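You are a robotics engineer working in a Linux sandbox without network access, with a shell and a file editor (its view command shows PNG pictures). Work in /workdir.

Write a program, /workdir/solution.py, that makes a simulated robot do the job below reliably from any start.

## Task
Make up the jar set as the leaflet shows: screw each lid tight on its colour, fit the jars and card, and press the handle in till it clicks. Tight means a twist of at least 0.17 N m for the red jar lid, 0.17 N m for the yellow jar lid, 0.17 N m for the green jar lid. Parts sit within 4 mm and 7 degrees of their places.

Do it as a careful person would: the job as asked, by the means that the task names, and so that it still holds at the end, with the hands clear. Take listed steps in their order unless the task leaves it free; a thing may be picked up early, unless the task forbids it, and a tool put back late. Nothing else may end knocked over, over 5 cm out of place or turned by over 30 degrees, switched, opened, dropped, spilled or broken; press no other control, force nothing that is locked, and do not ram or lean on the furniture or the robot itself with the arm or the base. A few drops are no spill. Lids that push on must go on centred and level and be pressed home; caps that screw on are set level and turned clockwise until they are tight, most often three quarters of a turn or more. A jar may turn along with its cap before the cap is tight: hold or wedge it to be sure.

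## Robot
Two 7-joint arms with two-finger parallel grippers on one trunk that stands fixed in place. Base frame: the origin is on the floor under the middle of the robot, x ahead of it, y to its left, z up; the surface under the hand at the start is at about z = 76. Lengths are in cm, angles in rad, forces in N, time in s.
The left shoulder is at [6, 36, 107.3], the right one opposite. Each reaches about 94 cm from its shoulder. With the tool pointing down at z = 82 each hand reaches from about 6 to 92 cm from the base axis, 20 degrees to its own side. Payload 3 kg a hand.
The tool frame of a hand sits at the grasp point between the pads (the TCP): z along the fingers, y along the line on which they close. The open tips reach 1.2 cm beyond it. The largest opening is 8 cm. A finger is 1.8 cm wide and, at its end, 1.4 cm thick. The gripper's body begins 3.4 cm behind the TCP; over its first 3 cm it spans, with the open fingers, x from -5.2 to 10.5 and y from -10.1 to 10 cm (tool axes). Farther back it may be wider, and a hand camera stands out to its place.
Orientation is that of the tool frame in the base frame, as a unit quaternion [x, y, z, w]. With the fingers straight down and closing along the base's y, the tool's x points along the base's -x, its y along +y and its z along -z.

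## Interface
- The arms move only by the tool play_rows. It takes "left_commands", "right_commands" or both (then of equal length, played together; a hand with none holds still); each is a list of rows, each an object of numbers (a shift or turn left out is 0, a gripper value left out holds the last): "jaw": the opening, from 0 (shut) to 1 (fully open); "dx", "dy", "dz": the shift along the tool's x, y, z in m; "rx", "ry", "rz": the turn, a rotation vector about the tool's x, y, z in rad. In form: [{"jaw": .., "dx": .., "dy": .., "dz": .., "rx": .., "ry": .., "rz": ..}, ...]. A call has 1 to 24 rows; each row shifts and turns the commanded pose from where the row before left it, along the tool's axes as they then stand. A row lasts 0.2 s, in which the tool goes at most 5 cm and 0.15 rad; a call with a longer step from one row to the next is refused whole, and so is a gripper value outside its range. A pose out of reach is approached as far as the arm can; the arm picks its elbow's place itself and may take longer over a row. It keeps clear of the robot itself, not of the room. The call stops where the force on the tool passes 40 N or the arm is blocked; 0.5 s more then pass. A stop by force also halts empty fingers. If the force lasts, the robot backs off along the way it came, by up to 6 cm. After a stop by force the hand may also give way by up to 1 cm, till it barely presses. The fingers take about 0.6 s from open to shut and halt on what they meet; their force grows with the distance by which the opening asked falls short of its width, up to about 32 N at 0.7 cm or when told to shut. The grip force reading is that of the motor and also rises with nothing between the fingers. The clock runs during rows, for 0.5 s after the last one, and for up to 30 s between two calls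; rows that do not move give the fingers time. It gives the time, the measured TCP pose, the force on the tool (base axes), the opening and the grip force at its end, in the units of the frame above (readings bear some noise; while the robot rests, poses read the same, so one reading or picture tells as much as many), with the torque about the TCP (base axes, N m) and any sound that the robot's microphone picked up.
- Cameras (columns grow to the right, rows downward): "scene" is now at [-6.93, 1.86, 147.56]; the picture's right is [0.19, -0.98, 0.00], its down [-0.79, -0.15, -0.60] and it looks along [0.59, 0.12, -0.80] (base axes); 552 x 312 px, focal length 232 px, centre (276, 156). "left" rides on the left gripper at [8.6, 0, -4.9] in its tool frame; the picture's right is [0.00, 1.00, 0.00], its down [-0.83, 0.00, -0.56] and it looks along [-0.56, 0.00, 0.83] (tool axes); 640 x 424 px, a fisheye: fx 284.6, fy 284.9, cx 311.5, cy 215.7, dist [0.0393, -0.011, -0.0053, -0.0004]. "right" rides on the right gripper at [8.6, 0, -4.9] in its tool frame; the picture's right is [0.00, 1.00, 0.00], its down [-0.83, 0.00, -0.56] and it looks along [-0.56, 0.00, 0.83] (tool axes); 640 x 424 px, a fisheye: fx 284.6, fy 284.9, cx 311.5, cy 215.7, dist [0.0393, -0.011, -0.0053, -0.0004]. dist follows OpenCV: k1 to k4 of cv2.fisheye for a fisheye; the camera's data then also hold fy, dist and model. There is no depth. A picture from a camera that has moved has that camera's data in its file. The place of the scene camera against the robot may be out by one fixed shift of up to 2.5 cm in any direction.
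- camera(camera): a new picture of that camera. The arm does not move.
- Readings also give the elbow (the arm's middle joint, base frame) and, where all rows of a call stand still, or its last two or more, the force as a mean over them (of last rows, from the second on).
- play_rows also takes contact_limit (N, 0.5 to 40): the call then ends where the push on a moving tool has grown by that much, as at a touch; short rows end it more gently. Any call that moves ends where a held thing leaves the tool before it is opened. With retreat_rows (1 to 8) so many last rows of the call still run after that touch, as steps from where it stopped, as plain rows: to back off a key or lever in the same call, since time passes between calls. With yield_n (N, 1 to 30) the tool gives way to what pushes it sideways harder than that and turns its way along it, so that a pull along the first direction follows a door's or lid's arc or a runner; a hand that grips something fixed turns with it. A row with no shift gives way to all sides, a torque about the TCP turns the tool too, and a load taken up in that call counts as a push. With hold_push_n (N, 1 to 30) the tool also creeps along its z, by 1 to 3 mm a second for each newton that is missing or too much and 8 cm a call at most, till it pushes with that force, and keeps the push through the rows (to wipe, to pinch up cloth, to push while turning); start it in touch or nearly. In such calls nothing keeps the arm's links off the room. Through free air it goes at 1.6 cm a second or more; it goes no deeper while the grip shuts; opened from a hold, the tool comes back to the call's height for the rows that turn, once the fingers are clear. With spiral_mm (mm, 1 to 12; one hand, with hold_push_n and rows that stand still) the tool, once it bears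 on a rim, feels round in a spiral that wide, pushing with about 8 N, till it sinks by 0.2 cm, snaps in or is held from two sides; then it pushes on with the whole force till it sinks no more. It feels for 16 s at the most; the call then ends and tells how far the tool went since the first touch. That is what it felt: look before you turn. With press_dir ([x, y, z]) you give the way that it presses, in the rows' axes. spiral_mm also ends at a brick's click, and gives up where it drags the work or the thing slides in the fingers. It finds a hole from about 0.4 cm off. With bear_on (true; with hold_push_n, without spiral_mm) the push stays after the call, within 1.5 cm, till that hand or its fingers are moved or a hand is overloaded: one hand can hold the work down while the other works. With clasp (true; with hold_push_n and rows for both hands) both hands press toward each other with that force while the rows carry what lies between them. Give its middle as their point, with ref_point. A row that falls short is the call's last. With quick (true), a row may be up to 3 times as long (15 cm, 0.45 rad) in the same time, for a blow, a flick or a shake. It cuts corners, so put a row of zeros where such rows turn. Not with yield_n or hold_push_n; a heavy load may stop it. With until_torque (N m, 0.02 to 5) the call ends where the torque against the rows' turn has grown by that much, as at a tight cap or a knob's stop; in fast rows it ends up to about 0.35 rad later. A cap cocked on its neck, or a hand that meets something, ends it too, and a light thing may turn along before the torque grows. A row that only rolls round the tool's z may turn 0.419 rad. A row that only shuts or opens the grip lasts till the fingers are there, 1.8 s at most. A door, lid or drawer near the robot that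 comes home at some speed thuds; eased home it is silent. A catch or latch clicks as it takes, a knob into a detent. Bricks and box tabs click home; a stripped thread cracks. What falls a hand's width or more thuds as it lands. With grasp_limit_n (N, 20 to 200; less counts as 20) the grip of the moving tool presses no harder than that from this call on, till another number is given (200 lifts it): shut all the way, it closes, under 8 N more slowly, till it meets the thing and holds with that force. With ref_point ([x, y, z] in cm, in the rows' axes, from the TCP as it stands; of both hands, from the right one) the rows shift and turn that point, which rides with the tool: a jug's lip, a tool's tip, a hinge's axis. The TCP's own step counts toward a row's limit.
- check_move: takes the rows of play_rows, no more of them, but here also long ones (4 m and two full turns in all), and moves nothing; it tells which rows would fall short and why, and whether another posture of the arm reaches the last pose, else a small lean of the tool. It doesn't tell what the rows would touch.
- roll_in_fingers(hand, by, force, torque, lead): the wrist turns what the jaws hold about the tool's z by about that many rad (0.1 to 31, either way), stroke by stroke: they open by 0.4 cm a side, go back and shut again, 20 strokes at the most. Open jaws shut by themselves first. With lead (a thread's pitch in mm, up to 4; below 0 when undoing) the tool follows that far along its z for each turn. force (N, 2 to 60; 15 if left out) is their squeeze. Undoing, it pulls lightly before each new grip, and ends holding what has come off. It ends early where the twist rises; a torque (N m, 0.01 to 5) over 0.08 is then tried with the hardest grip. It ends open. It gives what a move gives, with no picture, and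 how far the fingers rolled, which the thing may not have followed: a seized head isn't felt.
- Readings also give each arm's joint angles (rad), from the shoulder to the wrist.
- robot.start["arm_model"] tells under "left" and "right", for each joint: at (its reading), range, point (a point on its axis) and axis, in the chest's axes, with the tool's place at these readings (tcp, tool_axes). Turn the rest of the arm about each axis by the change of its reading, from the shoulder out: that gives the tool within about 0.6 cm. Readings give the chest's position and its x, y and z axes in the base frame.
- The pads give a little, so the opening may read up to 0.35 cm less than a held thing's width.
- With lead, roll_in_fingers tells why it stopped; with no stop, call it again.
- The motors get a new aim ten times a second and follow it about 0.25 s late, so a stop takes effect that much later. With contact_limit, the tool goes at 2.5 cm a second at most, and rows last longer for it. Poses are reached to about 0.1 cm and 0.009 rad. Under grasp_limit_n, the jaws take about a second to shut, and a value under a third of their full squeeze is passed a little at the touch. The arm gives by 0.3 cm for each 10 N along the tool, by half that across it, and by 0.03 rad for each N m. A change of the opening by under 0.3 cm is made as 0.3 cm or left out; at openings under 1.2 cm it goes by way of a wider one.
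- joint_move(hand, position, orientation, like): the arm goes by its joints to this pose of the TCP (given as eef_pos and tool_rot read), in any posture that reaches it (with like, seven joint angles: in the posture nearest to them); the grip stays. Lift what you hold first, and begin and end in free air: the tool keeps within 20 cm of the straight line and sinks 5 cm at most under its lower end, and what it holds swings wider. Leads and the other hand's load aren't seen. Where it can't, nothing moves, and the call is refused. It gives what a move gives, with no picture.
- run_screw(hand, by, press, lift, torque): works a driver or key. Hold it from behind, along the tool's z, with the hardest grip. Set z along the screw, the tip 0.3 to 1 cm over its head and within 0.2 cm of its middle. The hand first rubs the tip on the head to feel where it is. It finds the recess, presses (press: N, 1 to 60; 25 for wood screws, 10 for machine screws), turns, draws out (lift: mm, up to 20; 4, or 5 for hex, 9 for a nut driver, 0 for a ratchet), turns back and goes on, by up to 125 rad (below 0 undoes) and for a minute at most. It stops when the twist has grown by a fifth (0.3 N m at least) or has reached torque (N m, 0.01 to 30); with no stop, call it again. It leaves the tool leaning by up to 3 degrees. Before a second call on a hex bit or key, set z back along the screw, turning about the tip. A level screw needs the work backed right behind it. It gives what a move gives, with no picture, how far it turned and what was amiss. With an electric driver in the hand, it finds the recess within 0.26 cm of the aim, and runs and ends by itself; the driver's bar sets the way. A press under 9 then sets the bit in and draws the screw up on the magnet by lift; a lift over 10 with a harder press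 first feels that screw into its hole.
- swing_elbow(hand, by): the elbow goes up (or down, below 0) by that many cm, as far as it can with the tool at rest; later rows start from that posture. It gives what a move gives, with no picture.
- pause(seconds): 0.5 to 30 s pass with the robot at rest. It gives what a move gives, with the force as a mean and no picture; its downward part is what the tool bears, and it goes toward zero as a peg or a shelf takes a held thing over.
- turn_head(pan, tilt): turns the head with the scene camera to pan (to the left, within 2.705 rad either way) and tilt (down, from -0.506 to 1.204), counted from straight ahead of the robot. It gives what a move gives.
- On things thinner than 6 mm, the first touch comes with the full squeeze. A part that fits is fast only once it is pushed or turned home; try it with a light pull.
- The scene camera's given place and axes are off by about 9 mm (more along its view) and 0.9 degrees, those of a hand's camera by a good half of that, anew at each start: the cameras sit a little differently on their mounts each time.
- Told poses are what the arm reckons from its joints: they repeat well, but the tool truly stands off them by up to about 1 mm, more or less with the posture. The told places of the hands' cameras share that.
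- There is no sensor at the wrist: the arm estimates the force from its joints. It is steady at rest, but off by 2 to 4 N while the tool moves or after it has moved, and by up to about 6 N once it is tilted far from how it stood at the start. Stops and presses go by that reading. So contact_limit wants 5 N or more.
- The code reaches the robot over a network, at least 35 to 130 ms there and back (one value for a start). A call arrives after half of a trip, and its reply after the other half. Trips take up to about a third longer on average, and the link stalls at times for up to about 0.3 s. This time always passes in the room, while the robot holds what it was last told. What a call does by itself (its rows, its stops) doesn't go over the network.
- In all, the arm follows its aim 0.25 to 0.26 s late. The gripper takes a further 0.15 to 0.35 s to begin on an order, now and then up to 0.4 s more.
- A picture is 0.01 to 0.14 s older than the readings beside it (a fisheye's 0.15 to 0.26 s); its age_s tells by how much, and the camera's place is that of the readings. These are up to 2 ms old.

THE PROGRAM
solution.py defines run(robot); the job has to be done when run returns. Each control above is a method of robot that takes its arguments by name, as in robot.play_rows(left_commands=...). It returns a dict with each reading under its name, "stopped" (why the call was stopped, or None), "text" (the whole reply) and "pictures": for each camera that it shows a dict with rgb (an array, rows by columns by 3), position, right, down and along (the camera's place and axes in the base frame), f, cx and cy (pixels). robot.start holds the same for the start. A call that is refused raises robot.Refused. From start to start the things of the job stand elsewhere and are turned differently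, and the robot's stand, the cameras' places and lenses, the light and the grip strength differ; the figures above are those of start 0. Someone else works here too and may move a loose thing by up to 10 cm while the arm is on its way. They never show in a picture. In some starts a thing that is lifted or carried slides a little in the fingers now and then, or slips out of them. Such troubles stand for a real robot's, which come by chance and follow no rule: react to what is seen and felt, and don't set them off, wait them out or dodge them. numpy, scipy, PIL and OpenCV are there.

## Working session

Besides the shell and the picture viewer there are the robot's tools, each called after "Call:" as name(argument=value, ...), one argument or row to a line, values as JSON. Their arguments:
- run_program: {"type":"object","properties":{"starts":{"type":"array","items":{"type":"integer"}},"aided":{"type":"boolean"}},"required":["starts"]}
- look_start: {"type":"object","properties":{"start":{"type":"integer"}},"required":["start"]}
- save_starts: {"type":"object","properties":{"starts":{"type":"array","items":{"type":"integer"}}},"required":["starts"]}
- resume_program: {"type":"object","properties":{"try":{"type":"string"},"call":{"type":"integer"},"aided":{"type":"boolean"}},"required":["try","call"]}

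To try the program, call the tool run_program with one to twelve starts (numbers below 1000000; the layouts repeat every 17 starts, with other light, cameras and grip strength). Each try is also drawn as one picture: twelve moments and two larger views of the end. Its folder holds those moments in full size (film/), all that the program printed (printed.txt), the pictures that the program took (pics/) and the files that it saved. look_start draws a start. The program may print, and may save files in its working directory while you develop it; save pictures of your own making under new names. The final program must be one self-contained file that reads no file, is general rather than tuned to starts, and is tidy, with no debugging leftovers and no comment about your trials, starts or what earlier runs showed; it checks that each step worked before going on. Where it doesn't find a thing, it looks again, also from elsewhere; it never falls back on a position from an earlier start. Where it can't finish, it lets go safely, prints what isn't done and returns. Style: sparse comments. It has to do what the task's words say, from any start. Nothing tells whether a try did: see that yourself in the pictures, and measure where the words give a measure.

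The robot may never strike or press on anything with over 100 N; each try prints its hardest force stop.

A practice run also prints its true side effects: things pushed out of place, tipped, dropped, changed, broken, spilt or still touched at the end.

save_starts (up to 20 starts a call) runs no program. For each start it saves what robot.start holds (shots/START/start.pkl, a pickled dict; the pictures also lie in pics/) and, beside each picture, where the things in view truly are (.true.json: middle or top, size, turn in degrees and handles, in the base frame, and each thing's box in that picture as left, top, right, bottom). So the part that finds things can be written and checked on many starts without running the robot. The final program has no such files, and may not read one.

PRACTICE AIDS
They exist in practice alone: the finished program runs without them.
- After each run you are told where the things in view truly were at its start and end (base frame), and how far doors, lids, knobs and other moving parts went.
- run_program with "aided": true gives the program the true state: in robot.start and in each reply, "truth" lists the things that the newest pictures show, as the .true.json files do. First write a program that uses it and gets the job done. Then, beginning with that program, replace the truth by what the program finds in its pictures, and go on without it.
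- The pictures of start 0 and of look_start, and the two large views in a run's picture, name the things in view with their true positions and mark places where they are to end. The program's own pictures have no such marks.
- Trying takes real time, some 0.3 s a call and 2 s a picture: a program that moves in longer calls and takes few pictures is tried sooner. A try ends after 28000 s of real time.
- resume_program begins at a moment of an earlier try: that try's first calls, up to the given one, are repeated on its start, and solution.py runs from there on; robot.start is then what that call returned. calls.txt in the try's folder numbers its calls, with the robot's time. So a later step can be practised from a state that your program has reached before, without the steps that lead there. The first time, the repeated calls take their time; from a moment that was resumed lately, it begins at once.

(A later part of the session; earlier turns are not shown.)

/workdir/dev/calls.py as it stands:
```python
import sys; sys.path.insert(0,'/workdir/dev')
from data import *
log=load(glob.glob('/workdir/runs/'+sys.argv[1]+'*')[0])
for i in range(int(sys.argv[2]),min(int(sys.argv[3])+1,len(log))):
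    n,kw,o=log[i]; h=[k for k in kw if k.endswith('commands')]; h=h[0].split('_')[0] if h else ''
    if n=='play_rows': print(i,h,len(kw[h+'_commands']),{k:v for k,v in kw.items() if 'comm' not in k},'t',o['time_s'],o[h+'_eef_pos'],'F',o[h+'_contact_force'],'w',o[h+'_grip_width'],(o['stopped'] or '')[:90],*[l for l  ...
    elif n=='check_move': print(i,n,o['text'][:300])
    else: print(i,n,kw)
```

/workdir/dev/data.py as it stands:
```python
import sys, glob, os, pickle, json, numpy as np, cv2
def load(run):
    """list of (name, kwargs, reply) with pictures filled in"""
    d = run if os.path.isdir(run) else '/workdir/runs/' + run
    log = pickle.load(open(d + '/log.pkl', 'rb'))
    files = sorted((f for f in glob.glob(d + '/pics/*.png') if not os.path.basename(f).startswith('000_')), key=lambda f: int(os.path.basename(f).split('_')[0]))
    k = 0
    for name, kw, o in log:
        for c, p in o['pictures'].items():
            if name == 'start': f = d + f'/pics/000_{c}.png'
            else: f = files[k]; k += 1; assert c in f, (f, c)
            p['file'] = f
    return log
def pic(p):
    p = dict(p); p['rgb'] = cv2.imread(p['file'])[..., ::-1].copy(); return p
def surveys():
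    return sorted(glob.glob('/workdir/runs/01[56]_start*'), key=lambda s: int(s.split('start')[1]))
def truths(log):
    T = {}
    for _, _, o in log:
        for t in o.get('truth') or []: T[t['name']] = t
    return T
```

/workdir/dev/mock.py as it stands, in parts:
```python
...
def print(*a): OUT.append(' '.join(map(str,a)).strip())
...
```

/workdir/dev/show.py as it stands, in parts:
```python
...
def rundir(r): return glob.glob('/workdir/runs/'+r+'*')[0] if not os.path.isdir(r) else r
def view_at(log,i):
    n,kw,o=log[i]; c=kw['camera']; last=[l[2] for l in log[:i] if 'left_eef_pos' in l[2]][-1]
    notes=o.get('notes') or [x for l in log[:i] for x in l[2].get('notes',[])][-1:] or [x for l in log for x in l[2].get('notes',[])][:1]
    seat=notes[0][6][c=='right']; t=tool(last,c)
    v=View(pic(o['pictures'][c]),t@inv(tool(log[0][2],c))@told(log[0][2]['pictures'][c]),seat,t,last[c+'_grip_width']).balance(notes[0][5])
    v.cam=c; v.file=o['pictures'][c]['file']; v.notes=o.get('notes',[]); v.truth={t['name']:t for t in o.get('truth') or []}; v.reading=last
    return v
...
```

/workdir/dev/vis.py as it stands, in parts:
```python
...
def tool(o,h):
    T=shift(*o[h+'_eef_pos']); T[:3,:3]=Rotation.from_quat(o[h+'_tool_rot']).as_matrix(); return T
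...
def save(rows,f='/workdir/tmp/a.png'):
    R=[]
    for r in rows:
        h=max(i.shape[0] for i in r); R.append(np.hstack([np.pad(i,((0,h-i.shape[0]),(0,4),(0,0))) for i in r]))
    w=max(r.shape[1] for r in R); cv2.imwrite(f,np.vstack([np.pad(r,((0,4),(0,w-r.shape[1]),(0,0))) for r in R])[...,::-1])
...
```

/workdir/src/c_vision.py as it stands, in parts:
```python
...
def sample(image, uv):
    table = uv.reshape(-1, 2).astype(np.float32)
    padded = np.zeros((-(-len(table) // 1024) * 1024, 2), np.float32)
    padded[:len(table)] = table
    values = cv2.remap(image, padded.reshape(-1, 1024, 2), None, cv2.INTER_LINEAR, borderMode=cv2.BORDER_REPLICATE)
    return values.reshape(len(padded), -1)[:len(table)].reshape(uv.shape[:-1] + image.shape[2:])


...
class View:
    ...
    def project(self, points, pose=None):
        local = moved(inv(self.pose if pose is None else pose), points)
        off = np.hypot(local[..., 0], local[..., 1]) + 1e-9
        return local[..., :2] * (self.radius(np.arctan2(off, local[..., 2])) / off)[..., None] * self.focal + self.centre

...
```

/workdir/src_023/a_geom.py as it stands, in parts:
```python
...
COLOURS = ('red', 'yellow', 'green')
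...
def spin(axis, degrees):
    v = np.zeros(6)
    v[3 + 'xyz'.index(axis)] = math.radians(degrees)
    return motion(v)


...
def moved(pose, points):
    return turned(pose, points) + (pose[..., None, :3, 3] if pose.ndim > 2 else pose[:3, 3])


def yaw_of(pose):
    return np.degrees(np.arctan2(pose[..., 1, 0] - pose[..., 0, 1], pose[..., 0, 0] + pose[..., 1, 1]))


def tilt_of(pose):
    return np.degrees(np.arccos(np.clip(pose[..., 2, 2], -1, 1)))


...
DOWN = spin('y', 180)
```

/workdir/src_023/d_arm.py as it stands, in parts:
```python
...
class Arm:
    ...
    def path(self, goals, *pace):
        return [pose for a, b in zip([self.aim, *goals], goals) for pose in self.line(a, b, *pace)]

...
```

View /workdir/tmp/a.png

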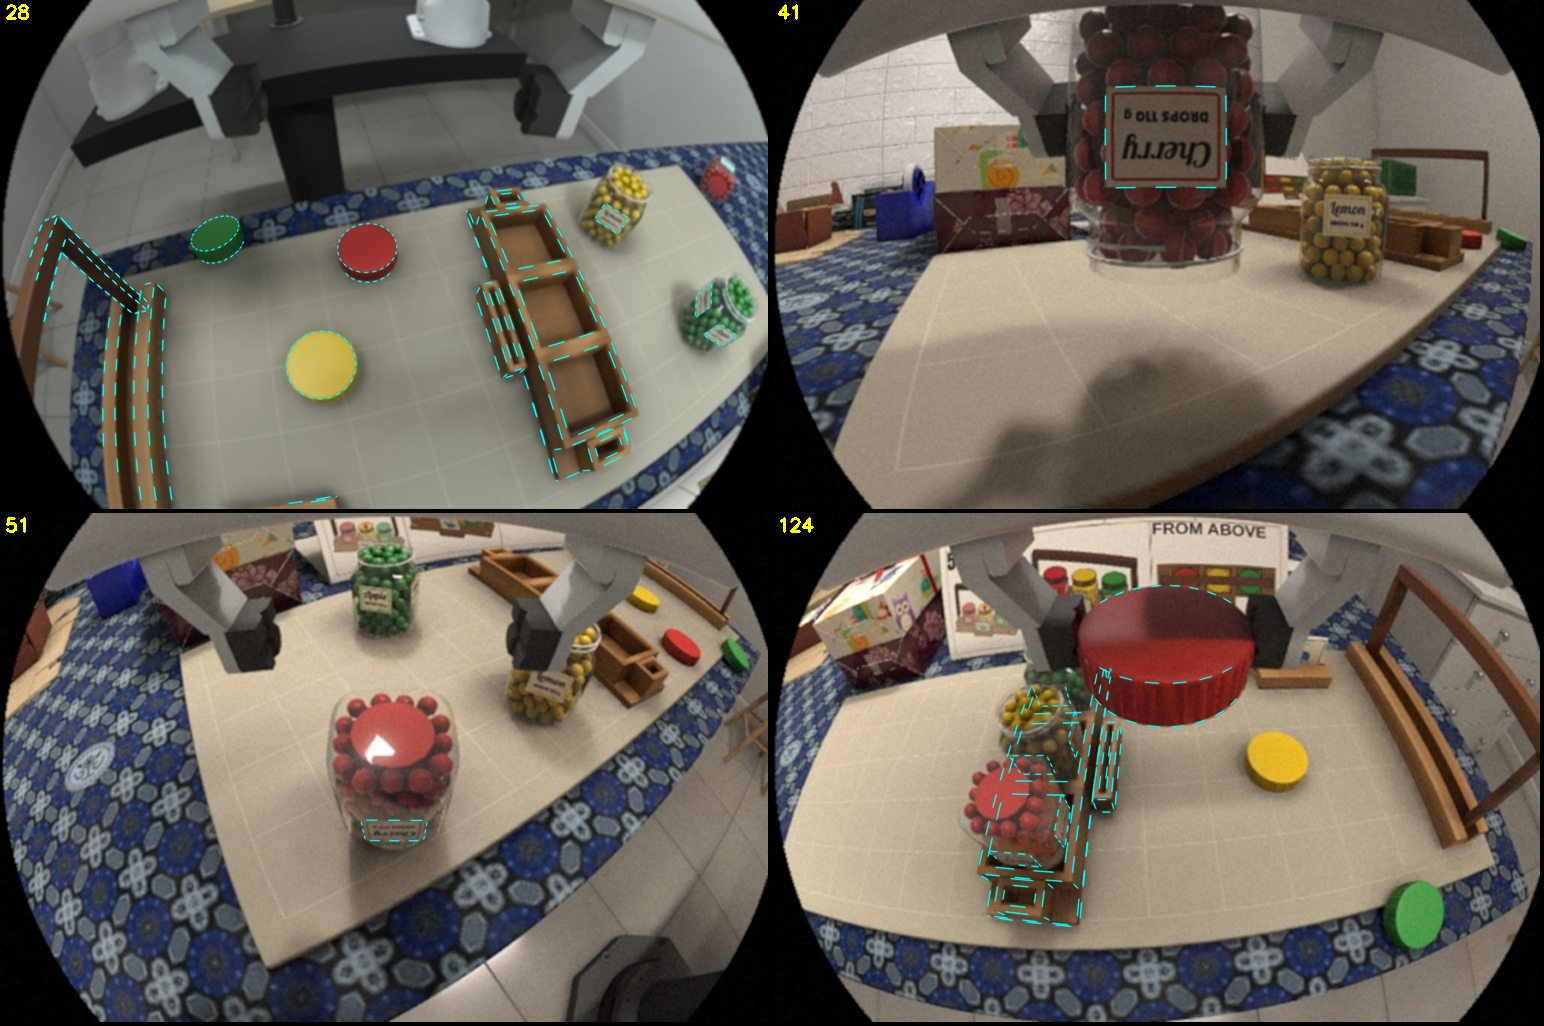

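```bash
cd /workdir; cat > dev/brief.py <<'EOF'
import sys,glob,re
for r in sys.argv[1:]:
  for d in sorted(glob.glob('/workdir/runs/'+r+'*')):
    print('==',d.split('/')[-1]); out=[]; sc=[]
    def flush():
        global sc
        if sc:
            tot=0;prev=0;L=[]
            for a,F,T in sc:
                tot+= a-prev if a>prev else a; prev=a; L.append((tot,F,T))
            out.append('tight@%d F%d max-early %.2f ['%(tot,L[-1][1],max([0]+[T for t,F,T in L if t<400]))+' '.join('%.2f'%T for t,F,T in L[-7:])+']'); sc=[]
    for l in open(d+'/debug.txt'):
        i,s=re.match(r'\[(\d+)\] (.*)',l).groups(); w=s.split()
        if w[0]=='screw': sc.append((float(w[1]),float(w[5]),float(w[7]))); continue
        if w[0]=='way':
            flush(); 
            if out: print('  ',' '.join(out))
            out=['[%s]'%i,' '.join(w[1:-3]).replace('left','L').replace('right','R').replace('grip ','g')]
        elif w[0]=='short': out.append(w[1])
        elif w[0] in('slid','pressed','drag','unwind','flip'): flush(); out.append('<'+' '.join(w)[:40]+'>')
        elif w[0]=='refound': flush(); out.append('<refound '+' '.join(w[1:]).replace('was ','')+'>')
        elif not s.startswith(' '): flush(); out.append('!![%s] %s!!'%(i,s))
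    flush(); print('  ',' '.join(out))
EOF
python dev/brief.py 024_start104 024_start106 024_start110 024_start111; awk -F'[][]' '$2>=405 && $2<=470' runs/024_start106/debug.txt | grep -v screw| sed -E 's/ +/ /g' | cut -c1-130
```

```text
== 024_start104
   [32] red jar L 1.4 g0 -0.01
   [54] yellow jar L 1.1 g0 0.02
   [76] green jar L 3.0 g19 -0.11
   [98] red lid L 1.1 g0 0.09 tight@477 F10 max-early 0.22 [0.05 0.14 0.15 0.30 0.27 0.50 0.71]
   [186] yellow lid L 1.0 g0 -0.02 tight@469 F11 max-early 0.16 [0.04 0.13 -0.02 0.09 0.22 0.56 0.44]
   [274] green lid R 1.5 g0 0.04 tight@462 F13 max-early 0.26 [0.22 -0.06 0.07 -0.02 0.24 0.22 0.85]
   [356] card R 0.9 g12 0.54
   [387] handle R 2.4 g1 0.13 <pressed 15 0.12> <pressed 25 -0.02 heard: snap>
== 024_start106
   [32] red jar L 1.2 g0 !![39] red jar: it slipped from the fingers!! <refound red jar (-0.05 -0.06 0.05 0.3 0.0)>
   [54] red jar L 0.9 g0 -0.02
   [76] yellow jar L 1.0 g0 !![83] yellow jar: it slipped from the fingers!! <refound yellow jar (0.02 0.02 0.05 0.7 0.0)>
   [98] yellow jar L 1.0 g0 0.03
   [120] green jar L 1.1 g0 !![127] green jar: it slipped from the fingers!! <refound green jar (-0.09 -0.01 0.05 0.3 0.0)>
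   [142] green jar L 1.1 g0 0.03
   [164] red lid L 0.9 g0 -0.07 tight@473 F11 max-early 0.09 [-0.02 -0.08 0.03 0.07 0.39 0.37 0.61]
   [251] yellow lid L 1.0 g0 0.08 tight@469 F13 max-early 0.11 [0.02 -0.04 -0.06 0.04 0.13 0.62 0.63]
   [337] green lid L 1.0 g0 -0.07 tight@473 F10 max-early 0.09 [-0.03 -0.02 0.12 0.17 0.38 0.51 0.46] !![423] green lid: it does not sit in its place!! <drag -0.058784567057283105 left [3. 0.] >
   [437] green lid L 1.3 g0 !![440] green lid: the green lid is not where it was seen!! <refound green lid (-0.01 0.04 0.07 0.0 0.2)>
   [450] green lid L 1.2 g0 tight@15 F12 max-early 0.74 [0.74]
   [470] card L 3.7 g8 0.58
   [501] handle L 3.7 g2 0.10 <pressed 15 0.10> <pressed 25 -0.01 heard: snap>
== 024_start110
   [32] red jar L 1.4 g0 -0.00
   [54] yellow jar L 1.5 g0 -0.01
   [76] green jar L 2.8 g0 !![83] green jar: it slipped from the fingers!! <refound green jar (0.05 -0.03 0.05 0.3 0.0)>
   [98] green jar L 2.9 g0 0.03
   [120] red lid L 1.6 g0 -0.08 tight@477 F12 max-early 0.16 [-0.15 0.29 0.12 0.26 0.30 0.58 0.83] <refound carrier (-0.03 -0.05 0.00 0.6 0.0)>
   [218] yellow lid L 1.1 g0 -0.07 tight@458 F13 max-early 0.25 [0.19 -0.17 0.07 0.08 0.25 0.13 0.75]
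   [300] green lid R 1.6 g0 -0.05 tight@461 F12 max-early 0.28 [0.06 0.00 0.06 0.27 0.38 0.31 0.81]
   [389] card R 1.0 g12 0.56
   [420] handle R 2.4 g1 0.09 <pressed 15 -0.02 heard: snap>
== 024_start111
   [32] red jar L 1.5 g0 -0.02
   [54] yellow jar L 1.1 g0 -0.00 <drag 0.026581491351652792 left [ 0. 16.]>
   [89] green jar L 3.5 g3 0.00 <drag 0.03602977297238492 left [-3. 0.] 0>
   [126] red lid L 1.4 g0 0.02 tight@455 F12 max-early 0.25 [0.24 0.11 0.07 0.19 0.37 0.47 0.52]
   [208] yellow lid L 1.1 g0 0.01 tight@451 F9 max-early 0.26 [0.21 0.00 0.11 0.26 0.29 0.32 0.51]
   [289] green lid L 1.4 g0 -0.07 tight@456 F13 max-early 0.28 [0.22 0.13 0.23 0.31 0.27 0.43 0.39] <drag 0.05001702627312896 left [-3. -4.] >
   [389] card R 3.8 g12 0.56 <drag -6.552983678281725 left [-3. -4.] ->
   [437] handle R 2.2 g1 0.12 <pressed 15 0.00 heard: snap>
[423] confirm carrier was (-0.85 0.42 -0.00 8.0 0.0) fit (-0.08 -0.16 -0.00 9.9 0.0) sh 0.60 n 53 lk 0.54
[423] refit red jar was (-1.10 0.39 0.05 8.9 0.0) fit (-1.09 0.38 0.05 8.9 0.0) sh 0.00 n 0 lk 0.00
[423] refit yellow jar was (0.01 0.05 0.05 11.4 0.0) fit (-0.03 0.02 0.05 11.6 0.0) sh 0.40 n 4 lk 0.00
[423] refit green jar was (1.01 -0.53 0.05 14.4 0.0) fit (0.98 -0.40 0.05 14.4 0.0) sh 0.00 n 0 lk 0.00
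[423] refit red lid was (-1.05 0.35 0.05 0.0 0.0) fit (-1.03 0.12 0.05 0.0 0.0) sh 0.57 n 4 lk 0.00
[423] refit yellow lid was (0.01 -0.06 0.05 0.0 0.0) fit (0.03 -0.06 0.05 0.0 0.0) sh 1.00 n 24 lk 0.00
[423] confirm green lid was (0.01 0.09 0.05 0.0 0.0) fit (-0.06 -0.06 0.08 0.0 0.0) sh 1.00 n 27 lk 0.83
[423] green lid: it does not sit in its place
[423] drag -0.058784567057283105 left [3. 0.] 0.0
[426] confirm carrier was (-0.08 -0.16 -0.00 9.9 0.0) fit (-0.03 -0.01 -0.00 0.5 0.0) sh 0.81 n 57 lk 0.58
[436] confirm carrier was (0.02 -0.06 0.00 7.9 0.0) fit (-0.01 0.10 0.00 -0.5 0.0) sh 0.81 n 111 lk 0.71
[436] refit red jar was (-0.07 -0.01 0.05 -0.5 0.0) fit (-0.07 -0.01 0.05 0.0 0.0) sh 1.00 n 10 lk 0.00
[436] refit yellow jar was (-0.06 0.08 0.05 -7.0 0.0) fit (-0.08 -0.10 0.05 -2.6 0.0) sh 0.89 n 8 lk 0.00
[436] refit green jar was (0.02 0.03 0.05 4.0 0.0) fit (0.00 0.17 0.05 4.0 0.0) sh 0.00 n 0 lk 0.00
[436] refit red lid was (-0.03 -0.05 0.05 0.0 0.0) fit (-0.02 -0.07 0.05 0.0 0.0) sh 1.00 n 24 lk 0.00
[436] refit yellow lid was (-0.05 -0.03 0.05 0.0 0.0) fit (-0.04 -0.03 0.05 0.0 0.0) sh 1.00 n 24 lk 0.00
[437] way green lid left 1.3 grip 0 twist 69 -1
[440] confirm green lid was (-3.06 0.14 0.08 0.0 0.0) fit (-2.98 -0.04 0.08 0.0 0.0) sh 0.47 n 14 lk 0.15
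[440] green lid: the green lid is not where it was seen
[449] confirm green lid was (0.00 0.17 0.05 0.0 0.0) fit (-0.01 0.04 0.07 0.0 0.2) sh 0.99 n 71 lk 0.84
[449] refound green lid was (-0.01 0.04 0.07 0.0 0.2)
[450] way green lid left 1.2 grip 0 twist -46 -1
[453] confirm green lid was (-0.01 0.04 0.07 0.0 0.2) fit (-0.03 0.00 0.07 0.0 0.2) sh 0.92 n 22 lk 0.82
[469] confirm carrier was (-1.21 0.70 0.00 11.5 0.0) fit (0.09 -0.05 0.00 -0.5 0.0) sh 0.82 n 76 lk 0.70
[469] refit red jar was (0.01 -0.03 0.05 0.0 0.0) fit (0.02 -0.03 0.05 0.0 0.0) sh 0.00 n 0 lk 0.00
[469] refit yellow jar was (-0.05 0.06 0.05 -7.0 0.0) fit (-0.15 -0.11 0.05 -2.6 0.0) sh 1.00 n 10 lk 0.00
[469] refit green jar was (0.01 -0.09 0.05 4.1 0.0) fit (0.01 0.02 0.05 0.9 0.0) sh 1.00 n 9 lk 0.00
[469] refit red lid was (0.04 -0.09 0.05 0.0 0.0) fit (0.06 -0.04 0.05 0.0 0.0) sh 0.86 n 6 lk 0.00
[469] refit yellow lid was (-0.06 -0.05 0.05 0.0 0.0) fit (-0.05 -0.06 0.05 0.0 0.0) sh 1.00 n 24 lk 0.00
[469] confirm green lid was (-0.05 0.11 0.05 0.0 0.0) fit (-0.02 -0.05 0.09 0.0 0.0) sh 0.92 n 22 lk 0.82
[470] way card left 3.7 grip 8 twist -14 -68
```

```bash
cd /workdir; cat > dev/exp2.py <<'EOF'
import sys; sys.path.insert(0,'/workdir/dev')
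from show import *
ims={c:[] for c in COLOURS}
zs=np.linspace(5.19,2.94,46); xs=np.linspace(-1.32,1.32,54)
for r in ('024_start104','024_start106','024_start110','024_start111','024_start105'):
    log=load(rundir(r))
    for i,(n,kw,o) in enumerate(log):
        for x in o.get('notes',[]):
            if x[0]=='load' and 'jar' in x[1] and n=='camera':
                v=view_at(log,i); p=x[3]
                q=max(range(4),key=lambda q:-(p@spin('z',90*q))[:3,1]@(v.eye-p[:3,3]))
                pts=np.array([[(a,-2.6,z) for a in xs] for z in zs]); im=sample(v.rgb,v.project(moved(p@spin('z',90*q),pts)))
                ims[x[1].split()[0]].append(im/np.percentile(im,85,axis=(0,1))*200)
rows=[[cv2.resize(np.clip(m,0,255).astype(np.uint8),None,fx=3,fy=3) for m in [np.mean(v,0)]+v[:12:2]] for v in ims.values()]
save(rows)
P=np.array([np.mean(v,0)[:,8:-8].mean((1,2)) for v in ims.values()])
for k in range(0,46,2): print('%.2f'%zs[k],P[:,k].round(0),(P[:,k]-P[:,45-k]).round(0))
J=[]
for d in sorted(glob.glob('runs/02[234]*')):
    if '105' in d: continue
    log=pickle.load(open(d+'/log.pkl','rb'))
    J+=[o[h+'_joint angles'] for n,kw,o in log for h in('left','right') if h+'_joint angles' in o]
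J=np.array(J); print(J.min(0),J.max(0))
EOF
python dev/exp2.py
```

```text
5.19 [127. 138. 139.] [-3.  3. 10.]
5.09 [189. 196. 194.] [10. 29. 21.]
4.99 [146. 172. 147.] [-10.  14.   1.]
4.89 [198. 202. 201.] [ 2. 22. 13.]
4.79 [195. 196. 186.] [-3. 12. -4.]
4.69 [179. 188. 175.] [-14.   5. -13.]
4.59 [159. 150. 125.] [ 14.  11. -12.]
4.49 [117. 111. 112.] [2. 1. 1.]
4.39 [130. 119. 118.] [-13. -18. -19.]
4.29 [120. 115. 118.] [-77. -78. -77.]
4.19 [156. 151. 124.] [-41. -44. -68.]
4.09 [186. 183. 174.] [-3. -2. -4.]
3.99 [195. 190. 183.] [14. 12. 22.]
3.89 [198. 196. 196.] [76. 77. 89.]
3.79 [180. 174. 180.] [51. 54. 59.]
3.69 [119. 114. 112.] [-7. -1. -4.]
3.59 [120. 115. 114.] [-4.  0.  8.]
3.49 [178. 169. 174.] [  2. -14.  14.]
3.39 [197. 185. 191.] [11. -4. 13.]
3.29 [198. 183. 190.] [  0. -18.  -7.]
3.19 [182. 170. 178.] [ -7. -25. -17.]
3.09 [156. 158. 137.] [ 13. -13.  -5.]
2.99 [172. 161. 172.] [-16. -33. -24.]
[-2.53 -1.28 -1.26  0.79 -2.49 -0.31 -2.94] [1.52 1.37 2.54 3.01 1.06 1.61 2.  ]
```

View /workdir/tmp/a.png

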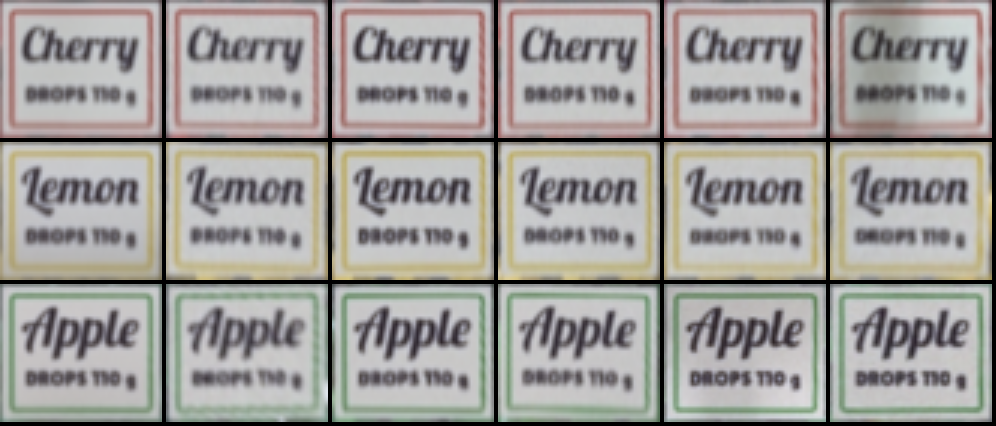

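```bash
cd /workdir; python - <<'EOF'
import glob,re,numpy as np
np.set_printoptions(precision=2,suppress=True,linewidth=200)
for d in sorted(glob.glob('runs/024*')):
    lids=[];cur=None
    for l in open(d+'/debug.txt'):
        w=l.split()[1:]
        if w[0]=='way': cur=[]; lids.append(cur)
        if w[0]=='screw': cur.append((float(w[1]),float(w[5]),float(w[7])))
    for k,c in enumerate(x for x in lids if len(x)>20):
        c=np.array(c); st=np.cumsum(np.r_[0,np.diff(c[:,0])<0])
        e=c[st<4]; print(d[-3:],k,'mean %.2f sd %.2f'%(e[:,2].mean(),e[:,2].std()),'F %.0f'%e[:,1].mean(), 'ac %.2f'%np.corrcoef(e[1:,2],e[:-1,2])[0,1],'by stroke',np.array([c[st==s,2].mean() for s in range(5)]), 'by angle',np.array([e[(e[:,0]>a)&(e[:,0]<=a+30),2].mean() for a in (0,30,60)]))
EOF
```

```text
104 0 mean 0.02 sd 0.08 F 13 ac -0.24 by stroke [-0.02  0.03  0.    0.06  0.07] by angle [0.   0.01 0.04]
104 1 mean -0.03 sd 0.07 F 13 ac 0.03 by stroke [-0.04 -0.01 -0.04 -0.04  0.1 ] by angle [ 0.01 -0.09 -0.02]
104 2 mean 0.11 sd 0.10 F 13 ac 0.20 by stroke [0.14 0.14 0.13 0.02 0.22] by angle [0.13 0.14 0.06]
106 0 mean -0.04 sd 0.04 F 13 ac 0.06 by stroke [-0.04 -0.05 -0.04 -0.02 -0.04] by angle [-0.02 -0.03 -0.05]
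106 1 mean -0.01 sd 0.05 F 14 ac 0.16 by stroke [ 0.03 -0.05 -0.04 -0.    0.  ] by angle [-0.01 -0.02 -0.02]
106 2 mean -0.04 sd 0.07 F 13 ac 0.29 by stroke [-0.07 -0.08 -0.04  0.    0.02] by angle [-0.09  0.01 -0.06]
110 0 mean -0.02 sd 0.09 F 14 ac 0.04 by stroke [-0.05 -0.05 -0.    0.03  0.16] by angle [-0.05 -0.03  0.03]
110 1 mean 0.01 sd 0.10 F 13 ac -0.14 by stroke [ 0.07 -0.03 -0.02  0.02  0.19] by angle [-0.02  0.01  0.03]
110 2 mean 0.15 sd 0.09 F 14 ac 0.27 by stroke [0.17 0.14 0.14 0.14 0.27] by angle [0.09 0.2  0.16]
111 0 mean 0.13 sd 0.07 F 12 ac 0.13 by stroke [0.13 0.16 0.09 0.11 0.27] by angle [0.12 0.14 0.12]
111 1 mean 0.10 sd 0.07 F 13 ac 0.29 by stroke [0.09 0.09 0.05 0.16 0.23] by angle [0.08 0.11 0.12]
111 2 mean 0.16 sd 0.08 F 14 ac 0.41 by stroke [0.19 0.13 0.13 0.16 0.26] by angle [0.11 0.19 0.18]
```

```bash
cd /workdir; awk -F'[][]' '$2>=443 && $2<=480' runs/024_start107/debug.txt | grep -v -E 'screw|refit'| sed -E 's/ +/ /g' | cut -c1-130; python dev/calls.py 024_start107 444 461 | grep -v -E 'pause|camera' | cut -c1-220; for c in 39 83 127; do python dev/calls.py 024_start106 $((c-2)) $c | cut -c1-250; done;  python dev/calls.py 024_start110 81 83 | cut -c1-250; grep -n -i 'force' runs/024_start107/calls.txt | head -3; python dev/calls.py 024_start107 0 770 | grep -i -E '40 N|passed' | cut -c1-250 | head
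```

```text
[443] red lid: it does not sit down on the neck
[446] load red lid was (0.07 -0.16 0.04 0.0 0.2) fit (0.05 -0.13 0.00 0.0 1.6) sh 0.80 n 16 lk 0.00
[449] short 0.06 [0. 0.] 
[453] way red lid left 1.2 grip 0 twist 110 102
[456] confirm red lid was (0.18 -0.14 0.00 0.0 0.0) fit (0.03 -0.04 0.00 0.0 0.0) sh 0.93 n 27 lk 0.92
[460] red lid: it slipped from the fingers
[473] refound red lid was (0.02 -0.00 0.00 0.0 0.0)
[474] way red lid left 1.3 grip 0 twist 107 102
[478] confirm red lid was (0.02 -0.00 0.00 0.0 0.0) fit (0.06 0.04 0.00 0.0 0.0) sh 0.97 n 29 lk 0.92
444 left 18 {} t 498.5 [60.34, 30.96, 80.92] F [1.7, -1.3, 0.9] w 4.9 
447 left 1 {} t 500.6 [60.47, 30.98, 80.92] F [1.3, -1.5, 0.6] w 4.9 
449 left 10 {'contact_limit': 7} t 504.4 [60.55, 31.04, 78.54] F [1.5, -0.7, 0.9] w 4.9 stopped in row 10 (left hand): the force on the tool changed by as much as was asked; the 
450 left 1 {} t 505.6 [60.54, 31.04, 78.51] F [1.4, -0.7, 0.8] w 6.11 
451 left 4 {} t 507.0 [60.46, 31.02, 83.43] F [1.8, -1.5, -1.2] w 6.11 
453 check_move every row is in reach
454 left 20 {} t 512.8 [60.53, 31.0, 86.56] F [1.4, -0.6, 1.6] w 7.19 
457 left 3 {} t 515.2 [60.29, 31.08, 82.48] F [2.1, 0.0, 1.1] w 7.19 
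458 left 4 {'contact_limit': 9} t 517.4 [60.29, 31.06, 78.52] F [1.3, -0.2, 1.9] w 7.19 
459 left 1 {} t 519.3 [60.28, 31.07, 78.48] F [1.6, -0.6, 1.6] w 4.96 
460 left 13 {} t 521.5 [62.37, 29.05, 91.32] F [1.1, 1.1, -0.2] w 1.02 stopped in row 8 (left hand): the held thing left the tool; the commanded pose is now the 
37 left 4 {'contact_limit': 9} t 76.2 [64.4, 45.57, 81.91] F [-1.0, 1.4, 1.5] w 7.4 
38 left 1 {} t 77.9 [64.4, 45.57, 81.91] F [-1.1, 1.5, 1.6] w 5.05 
39 left 11 {} t 79.3 [63.76, 42.88, 91.29] F [-0.1, -0.2, -0.7] w 0.65 stopped in row 4 (left hand): the held thing left the tool; the commanded pose is now the 
81 left 5 {'contact_limit': 9} t 140.0 [51.98, 9.72, 81.91] F [-0.9, 0.5, -0.1] w 7.36 
82 left 1 {} t 141.7 [52.0, 9.74, 81.9] F [-0.6, 0.3, -0.2] w 5.05 
83 left 7 {} t 143.1 [53.51, 10.82, 91.51] F [-0.7, 1.3, -0.5] w 0.0 stopped in row 4 (left hand): the held thing left the tool; the commanded pose is now the 
125 left 5 {'contact_limit': 9} t 201.3 [53.6, 25.88, 81.93] F [-0.9, 0.0, 2.2] w 7.34 
126 left 1 {} t 203.0 [53.6, 25.88, 81.89] F [-0.7, -0.1, 0.7] w 5.06 
127 left 10 {} t 204.3 [54.48, 23.51, 91.39] F [-2.0, 3.1, 0.8] w 3.46 stopped in row 4 (left hand): the held thing left the tool; the commanded pose is now the 
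81 left 5 {'contact_limit': 9} t 134.3 [63.52, 16.68, 81.87] F [0.6, 0.1, 1.4] w 7.34 
82 left 1 {} t 136.2 [63.54, 16.67, 81.9] F [-0.3, 0.2, 1.3] w 5.07 
83 left 10 {} t 137.6 [63.72, 14.16, 91.32] F [1.2, 0.0, 1.6] w 1.99 stopped in row 4 (left hand): the held thing left the tool; the commanded pose is now the 
758 left 11 {'contact_limit': 7} t 817.7 [60.48, 31.0, 78.84] F [1.1, 0.5, 2.0] w 4.9 stopped in row 11 (left hand): the force on the tool passed its limit at 40 N (the reading
```

```bash
cd /workdir; python dev/calls.py 024_start107 752 762 | grep -v -E 'pause|camera' | cut -c1-220; python - <<'EOF'
import sys; sys.path.insert(0,'/workdir/dev')
from data import *
log=load('024_start107'); print(log[758][2]['text'][:700])
EOF
awk -F'[][]' '$2>=750' runs/024_start107/debug.txt | cut -c1-140; python dev/show.py 024_start107 2 1 751 755
```

```text
752 left 1 {} t 807.7 [63.23, 18.52, 87.37] F [2.5, -0.4, 0.3] w 4.9 
753 left 18 {} t 811.9 [60.57, 30.92, 81.19] F [1.4, 0.8, 0.1] w 4.9 
756 left 1 {} t 814.0 [60.47, 30.93, 81.29] F [2.7, 0.9, -0.3] w 4.9 
758 left 11 {'contact_limit': 7} t 817.7 [60.48, 31.0, 78.84] F [1.1, 0.5, 2.0] w 4.9 stopped in row 11 (left hand): the force on the tool passed its limit at 40 N (the reading
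759 left 1 {} t 818.9 [60.47, 30.99, 78.84] F [1.3, 0.3, 1.5] w 6.11 
760 left 4 {} t 820.3 [60.45, 31.02, 83.83] F [0.4, 0.3, -0.9] w 6.11 
762 left 14 {} t 824.8 [35.98, 45.93, 107.96] F [2.5, -2.0, 0.4] w 6.11 
time_s: 817.7
left_eef_pos: [60.48, 31.0, 78.84]
left_tool_rot: [0.499, 0.866, -0.002, -0.001]
left_contact_force: [1.1, 0.5, 2.0]
left_ft_torque: [0.09, 0.1, -0.07]
left_grip_width: 4.9
left_gripper_force: 29.2
left_joint angles: [-0.019, 0.506, 0.099, 2.208, -0.108, 0.435, -0.88]
left_elbow: [28.48, 35.6, 131.0]
right_eef_pos: [35.9, -45.94, 107.94]
right_tool_rot: [0.001, 1.0, 0.0, 0.0]
right_contact_force: [1.6, -1.2, 0.4]
right_ft_torque: [0.24, 0.25, 0.05]
right_grip_width: 8.0
right_gripper_force: 0.1
right_joint angles: [-0.946, -0.892, 0.543, 2.709, 0.435, 1.276, -0.717]
right_elbow: [-2.3, -17.1, 132.59]
left joints allow a turn about the tool's z of: [3.316, -3.665]
chest position
[750]    short 0.76 [-0.18  0.18] 
[751]    load red lid was (0.02 0.00 0.06 0.0 0.1) fit (0.09 0.07 0.01 0.0 0.6) sh 1.00 n 22 lk 0.00
[752] red lid: it does not sit down on the neck
[755]    load red lid was (-0.04 0.04 0.04 0.0 0.4) fit (-0.02 0.01 0.06 0.0 0.3) sh 0.73 n 16 lk 0.00
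[758]    short 0.08 [0. 0.] 
[761] Not done: the red lid and what follows it.
```

View /workdir/tmp/a.png

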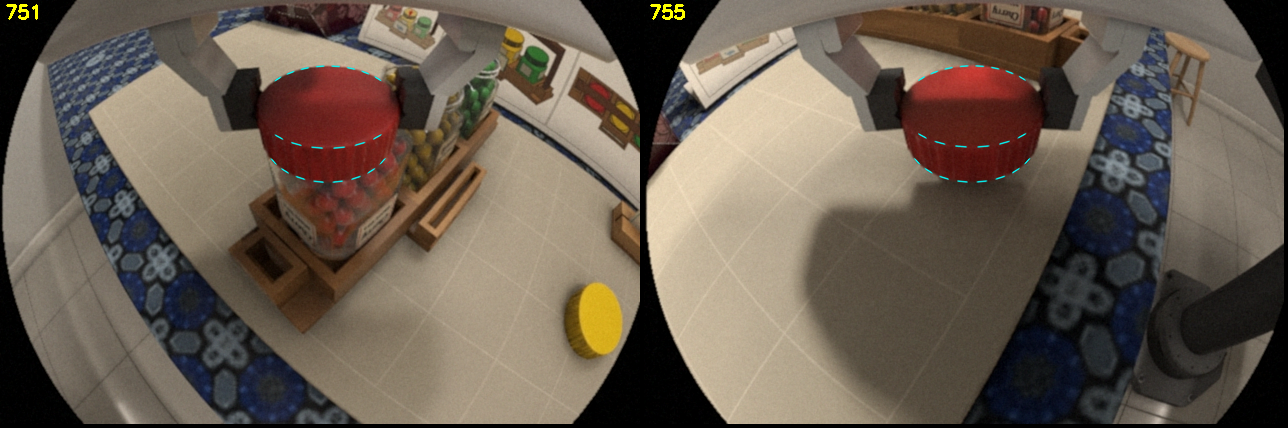

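```bash
cd /workdir; cat > dev/odd.py <<'EOF'
import sys; sys.path.insert(0,'/workdir/dev')
from vis import *
def bend(P,sh):
    way=P[:3,3]-21*P[:3,2]-sh; out=np.hypot(*way[:2]); d=np.hypot(out-8.8,way[2])
    g=np.arccos(np.clip((d*d+476)/(78.6*d),-1,1)); lean=np.arctan2(P[:2,2]@way[:2]/out,-P[2,2])
    return 1.36-g+np.arctan2(way[2],out-8.8)-lean,d
for r in sys.argv[1:]:
  for d in sorted(glob.glob('runs/'+r+'*')):
    log=pickle.load(open(d+'/log.pkl','rb')); E=[]
    for h,s in (('left',1),('right',-1)):
        prev=None
        for i,(n,kw,o) in enumerate(log):
            if n!='pause': continue
            j=np.array(o[h+'_joint angles']); t=tool(o,h); b,dd=bend(t,np.array([6,36*s,107.3])); E.append(b-j[5]*np.cos(j[4]))
            if (j[5]<0.15 or abs(j[4])>1.5 or abs(j[2])>1.5 or j[3]>2.97) and (prev is None or np.abs(j-prev).max()>0.3):
                print(d[5:],i,h[0],t[:3,3].round(0),'yaw %.0f tilt %.0f'%(yaw_of(t@DOWN),tilt_of(t@DOWN)),j,'bend %.2f d %.0f'%(b,dd)); prev=j
EOF
python dev/odd.py 022 023 024
```

```text
022_start0 92 l [37. 40. 89.] yaw -7 tilt 0 [ 0.14 -0.36 -0.33  3.   -0.24  0.5  -0.07] bend 0.50 d 22
022_start0 526 r [ 51. -25.  92.] yaw 0 tilt 0 [-1.38 -0.2   1.65  2.49  0.31  0.67  0.02] bend 0.64 d 38
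022_start0 545 r [ 63.   2. 100.] yaw 59 tilt 1 [-1.87 -0.65  2.27  1.57  0.53  1.16 -0.73] bend 1.07 d 61
022_start0 548 r [ 55.   3. 106.] yaw 86 tilt 0 [-1.68 -0.36  2.25  1.77  0.31  1.16 -1.03] bend 1.13 d 57
022_start0 551 r [ 51.   8. 106.] yaw -24 tilt 0 [-1.39 -0.57  1.96  1.71  0.56  1.24  0.84] bend 1.13 d 58
022_start0 555 r [ 59.   8. 106.] yaw -164 tilt 0 [-1.91 -0.55  2.44  1.47  0.36  1.26 -2.93] bend 1.22 d 63
022_start0 558 r [ 63.   2. 100.] yaw 59 tilt 0 [-1.75 -0.78  2.07  1.55  0.71  1.24 -0.82] bend 1.08 d 61
022_start0 561 r [ 55.   3. 106.] yaw 86 tilt 0 [-1.48 -0.5   1.98  1.77  0.5   1.2  -1.15] bend 1.12 d 57
022_start0 564 r [ 51.   9. 106.] yaw -24 tilt 0 [-1.3  -0.81  1.73  1.69  0.81  1.38  0.71] bend 1.14 d 58
022_start0 568 r [ 59.   8. 106.] yaw -164 tilt 0 [-1.89 -0.55  2.41  1.47  0.38  1.26 -2.93] bend 1.21 d 63
022_start0 572 r [ 52. -25.  92.] yaw 0 tilt 0 [-1.36 -0.44  1.64  2.46  0.66  0.75 -0.23] bend 0.63 d 38
022_start0 591 r [ 63.   2. 100.] yaw 59 tilt 0 [-1.82 -0.69  2.2   1.56  0.59  1.19 -0.77] bend 1.08 d 61
022_start0 597 r [ 51.   9. 106.] yaw -23 tilt 0 [-1.35 -0.65  1.86  1.7   0.65  1.29  0.79] bend 1.14 d 58
022_start0 601 r [ 59.   8. 106.] yaw -164 tilt 0 [-1.9  -0.55  2.43  1.48  0.36  1.25 -2.92] bend 1.22 d 63
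022_start0 605 r [ 51. -25.  92.] yaw 0 tilt 0 [-1.38 -0.37  1.66  2.47  0.58  0.72 -0.18] bend 0.62 d 38
022_start14 33 l [44. 22. 86.] yaw -1 tilt 11 [-0.44 -0.01  0.74  2.83 -0.37  0.15  0.65] bend 0.20 d 27
022_start14 127 l [44. 31. 94.] yaw -91 tilt 2 [-2.    0.48  2.07  2.7  -0.64  0.81 -0.99] bend 0.68 d 31
022_start14 131 l [68. 49. 89.] yaw 21 tilt 0 [-2.46 -0.8   2.13  1.85  0.82  0.98 -0.32] bend 0.77 d 55
022_start14 138 l [62. 37. 94.] yaw -92 tilt 0 [-2.31 -0.34  2.27  2.14  0.36  0.81 -1.87] bend 0.77 d 48
022_start14 141 l [53. 38. 86.] yaw -92 tilt 0 [-2.27 -0.28  2.28  2.47  0.42  0.53 -1.94] bend 0.49 d 39
022_start14 149 l [44. 38. 94.] yaw -91 tilt 1 [-2.33  0.42  2.21  2.73 -0.49  0.73 -1.28] bend 0.67 d 31
022_start14 153 l [59. 12. 87.] yaw -89 tilt 0 [-2.05 -0.53  2.46  2.06  0.5   0.73 -1.46] bend 0.66 d 50
022_start14 163 l [53. 25. 88.] yaw -47 tilt 1 [-1.81 -0.33  2.1   2.43  0.53  0.6  -0.95] bend 0.53 d 40
022_start14 171 l [44. 25. 95.] yaw -92 tilt 5 [-1.9   0.46  2.09  2.7  -0.47  0.73 -1.  ] bend 0.67 d 32
022_start14 174 l [53. 24. 87.] yaw -47 tilt 6 [-1.79 -0.32  2.09  2.47  0.69  0.53 -1.09] bend 0.43 d 38
022_start14 184 l [53. 24. 86.] yaw -137 tilt 6 [-2.14 -0.3   2.39  2.38  0.5   0.66 -2.53] bend 0.58 d 41
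022_start14 237 l [62. 24. 94.] yaw -95 tilt 0 [-2.04 -0.41  2.22  2.08  0.43  0.86 -1.74] bend 0.80 d 50
022_start14 240 l [51. 34. 99.] yaw -51 tilt 0 [-2.01  0.37  2.06  2.48 -0.43  0.88 -0.53] bend 0.82 d 38
022_start14 243 l [57. 33. 99.] yaw -161 tilt 0 [-1.44  0.61  1.6   2.24 -0.72  1.05 -2.23] bend 0.86 d 45
022_start14 247 l [52. 28. 99.] yaw 59 tilt 0 [-2.08  0.22  2.27  2.46 -0.24  0.84  1.39] bend 0.83 d 39
022_start14 252 l [57.  4. 87.] yaw -114 tilt 0 [-1.94 -0.55  2.48  2.02  0.5   0.74 -1.75] bend 0.67 d 51
022_start14 259 l [62. 20. 95.] yaw -143 tilt 1 [-2.09 -0.38  2.33  2.05  0.35  0.85 -2.45] bend 0.82 d 50
022_start14 262 l [57. 27. 88.] yaw -98 tilt 1 [-2.   -0.4   2.2   2.32  0.52  0.64 -1.89] bend 0.57 d 43
022_start14 270 l [52. 35. 95.] yaw -143 tilt 1 [-1.98  0.15  2.    2.5  -0.18  0.73 -2.33] bend 0.73 d 38
022_start14 273 l [57. 27. 88.] yaw -98 tilt 1 [-1.99 -0.41  2.19  2.31  0.54  0.65 -1.92] bend 0.57 d 43
022_start14 281 l [51. 37. 80.] yaw -30 tilt 1 [-2.11 -0.51  2.23  2.49  0.96  0.49 -1.22] bend 0.29 d 36
022_start14 290 l [51. 37. 87.] yaw -75 tilt 0 [-1.94 -0.27  1.99  2.56  0.5   0.53 -1.69] bend 0.47 d 36
022_start14 297 l [52. 34. 95.] yaw -143 tilt 1 [-1.83  0.27  1.84  2.51 -0.41  0.74 -2.16] bend 0.70 d 38
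022_start5 43 l [60. 46. 84.] yaw 30 tilt 45 [-1.55  1.22  1.29  2.43 -2.43  1.11  1.76] bend -0.55 d 34
022_start5 70 l [63. 10. 94.] yaw 175 tilt 0 [-0.67  1.28  1.54  1.8  -1.28  1.47 -2.11] bend 0.87 d 55
022_start5 412 l [ 36.  46. 108.] yaw -0 tilt 0 [-2.35  1.25  2.29  2.65 -0.79  1.58  0.43] bend 1.19 d 31
023_start0 110 l [36. 40. 89.] yaw -6 tilt 0 [ 0.11 -0.37 -0.29  3.01 -0.22  0.5  -0.08] bend 0.50 d 22
023_start5 60 l [61. 46. 84.] yaw 30 tilt 45 [-1.46  0.98  1.23  2.4  -2.33  0.95  1.89] bend -0.51 d 34
023_start5 79 l [62. 40. 97.] yaw -98 tilt 0 [-1.39  1.04  1.56  2.07 -1.1   1.32 -1.09] bend 0.84 d 48
023_start5 81 l [59. 43. 99.] yaw -41 tilt 0 [-1.55  0.89  1.61  2.16 -0.96  1.24 -0.19] bend 0.86 d 46
023_start5 84 l [65. 42. 99.] yaw -150 tilt 1 [-1.31  1.17  1.61  1.9  -1.17  1.48 -2.05] bend 0.94 d 52
023_start5 101 l [62. 41. 96.] yaw -91 tilt 0 [-1.41  1.    1.53  2.08 -1.07  1.27 -1.01] bend 0.82 d 48
023_start5 103 l [58. 44. 99.] yaw -40 tilt 0 [-1.57  0.84  1.6   2.16 -0.92  1.21 -0.22] bend 0.87 d 46
023_start5 106 l [65. 43. 99.] yaw -150 tilt 0 [-1.34  1.13  1.59  1.91 -1.15  1.45 -2.06] bend 0.92 d 52
023_start5 120 l [64. 27. 94.] yaw 175 tilt 0 [-1.06  1.16  1.51  1.96 -1.21  1.37 -2.38] bend 0.81 d 51
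023_start5 593 l [ 36.  46. 108.] yaw -0 tilt 0 [-2.41  1.19  2.31  2.67 -0.76  1.52  0.39] bend 1.18 d 31
023_start5 596 r [71. -5. 92.] yaw 0 tilt 0 [-2.12 -0.87  2.33  1.42  0.66  1.14  0.1 ] bend 1.01 d 64
023_start5 599 r [80. -8. 88.] yaw -90 tilt 12 [-2.4  -1.18  2.3   0.97  1.02  1.27  1.54] bend 1.05 d 69
023_start5 605 r [60.  9. 94.] yaw -57 tilt 16 [-1.79 -0.73  2.29  1.68  0.94  0.95  1.11] bend 0.72 d 58
023_start5 608 r [68. 14. 84.] yaw -55 tilt 16 [-2.06 -1.14  2.4   1.15  1.04  1.02  1.16] bend 0.79 d 67
023_start5 617 r [60.  7. 94.] yaw -56 tilt 16 [-1.78 -0.71  2.26  1.72  0.94  0.95  1.06] bend 0.71 d 57
023_start5 620 r [ 36. -46. 108.] yaw -0 tilt 0 [-2.4   1.2   2.32  2.66 -0.76  1.54  0.4 ] bend 1.18 d 31
024_start105 34 l [37. 41. 89.] yaw -93 tilt 0 [ 0.15 -0.34 -0.38  2.98 -0.27  0.5  -1.59] bend 0.49 d 23
024_start105 84 l [41. 27. 94.] yaw -13 tilt 30 [ 0.27 -0.33  0.32  2.99  1.28 -0.09 -0.93] bend 0.15 d 18
024_start105 87 l [39. 18. 86.] yaw -12 tilt 30 [ 0.73  0.12  0.    3.01  0.52 -0.52 -0.01] bend -0.28 d 19
024_start105 94 l [37. 19. 87.] yaw -12 tilt 29 [-0.43  0.1   1.28  3.03  0.86 -0.53 -0.26] bend -0.18 d 17
024_start105 96 l [35. 10. 94.] yaw -12 tilt 30 [-0.74  0.08  1.9   2.64  1.92 -0.52 -1.12] bend 0.19 d 22
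024_start105 171 l [35. 22. 99.] yaw -8 tilt 20 [-2.17  0.28  2.86  2.59  2.66 -0.57 -2.23] bend 0.63 d 20
024_start107 40 l [60. 43. 84.] yaw -30 tilt 45 [-1.36  0.9   1.15  2.49  0.39 -0.28 -1.53] bend -0.34 d 36
024_start110 447 r [ 36. -46. 108.] yaw 0 tilt 0 [-2.47  1.12  2.35  2.67 -0.7   1.48  0.34] bend 1.19 d 32
024_start111 415 r [ 36. -46. 108.] yaw -0 tilt 0 [-2.36  1.23  2.3   2.66 -0.78  1.57  0.43] bend 1.19 d 31
```

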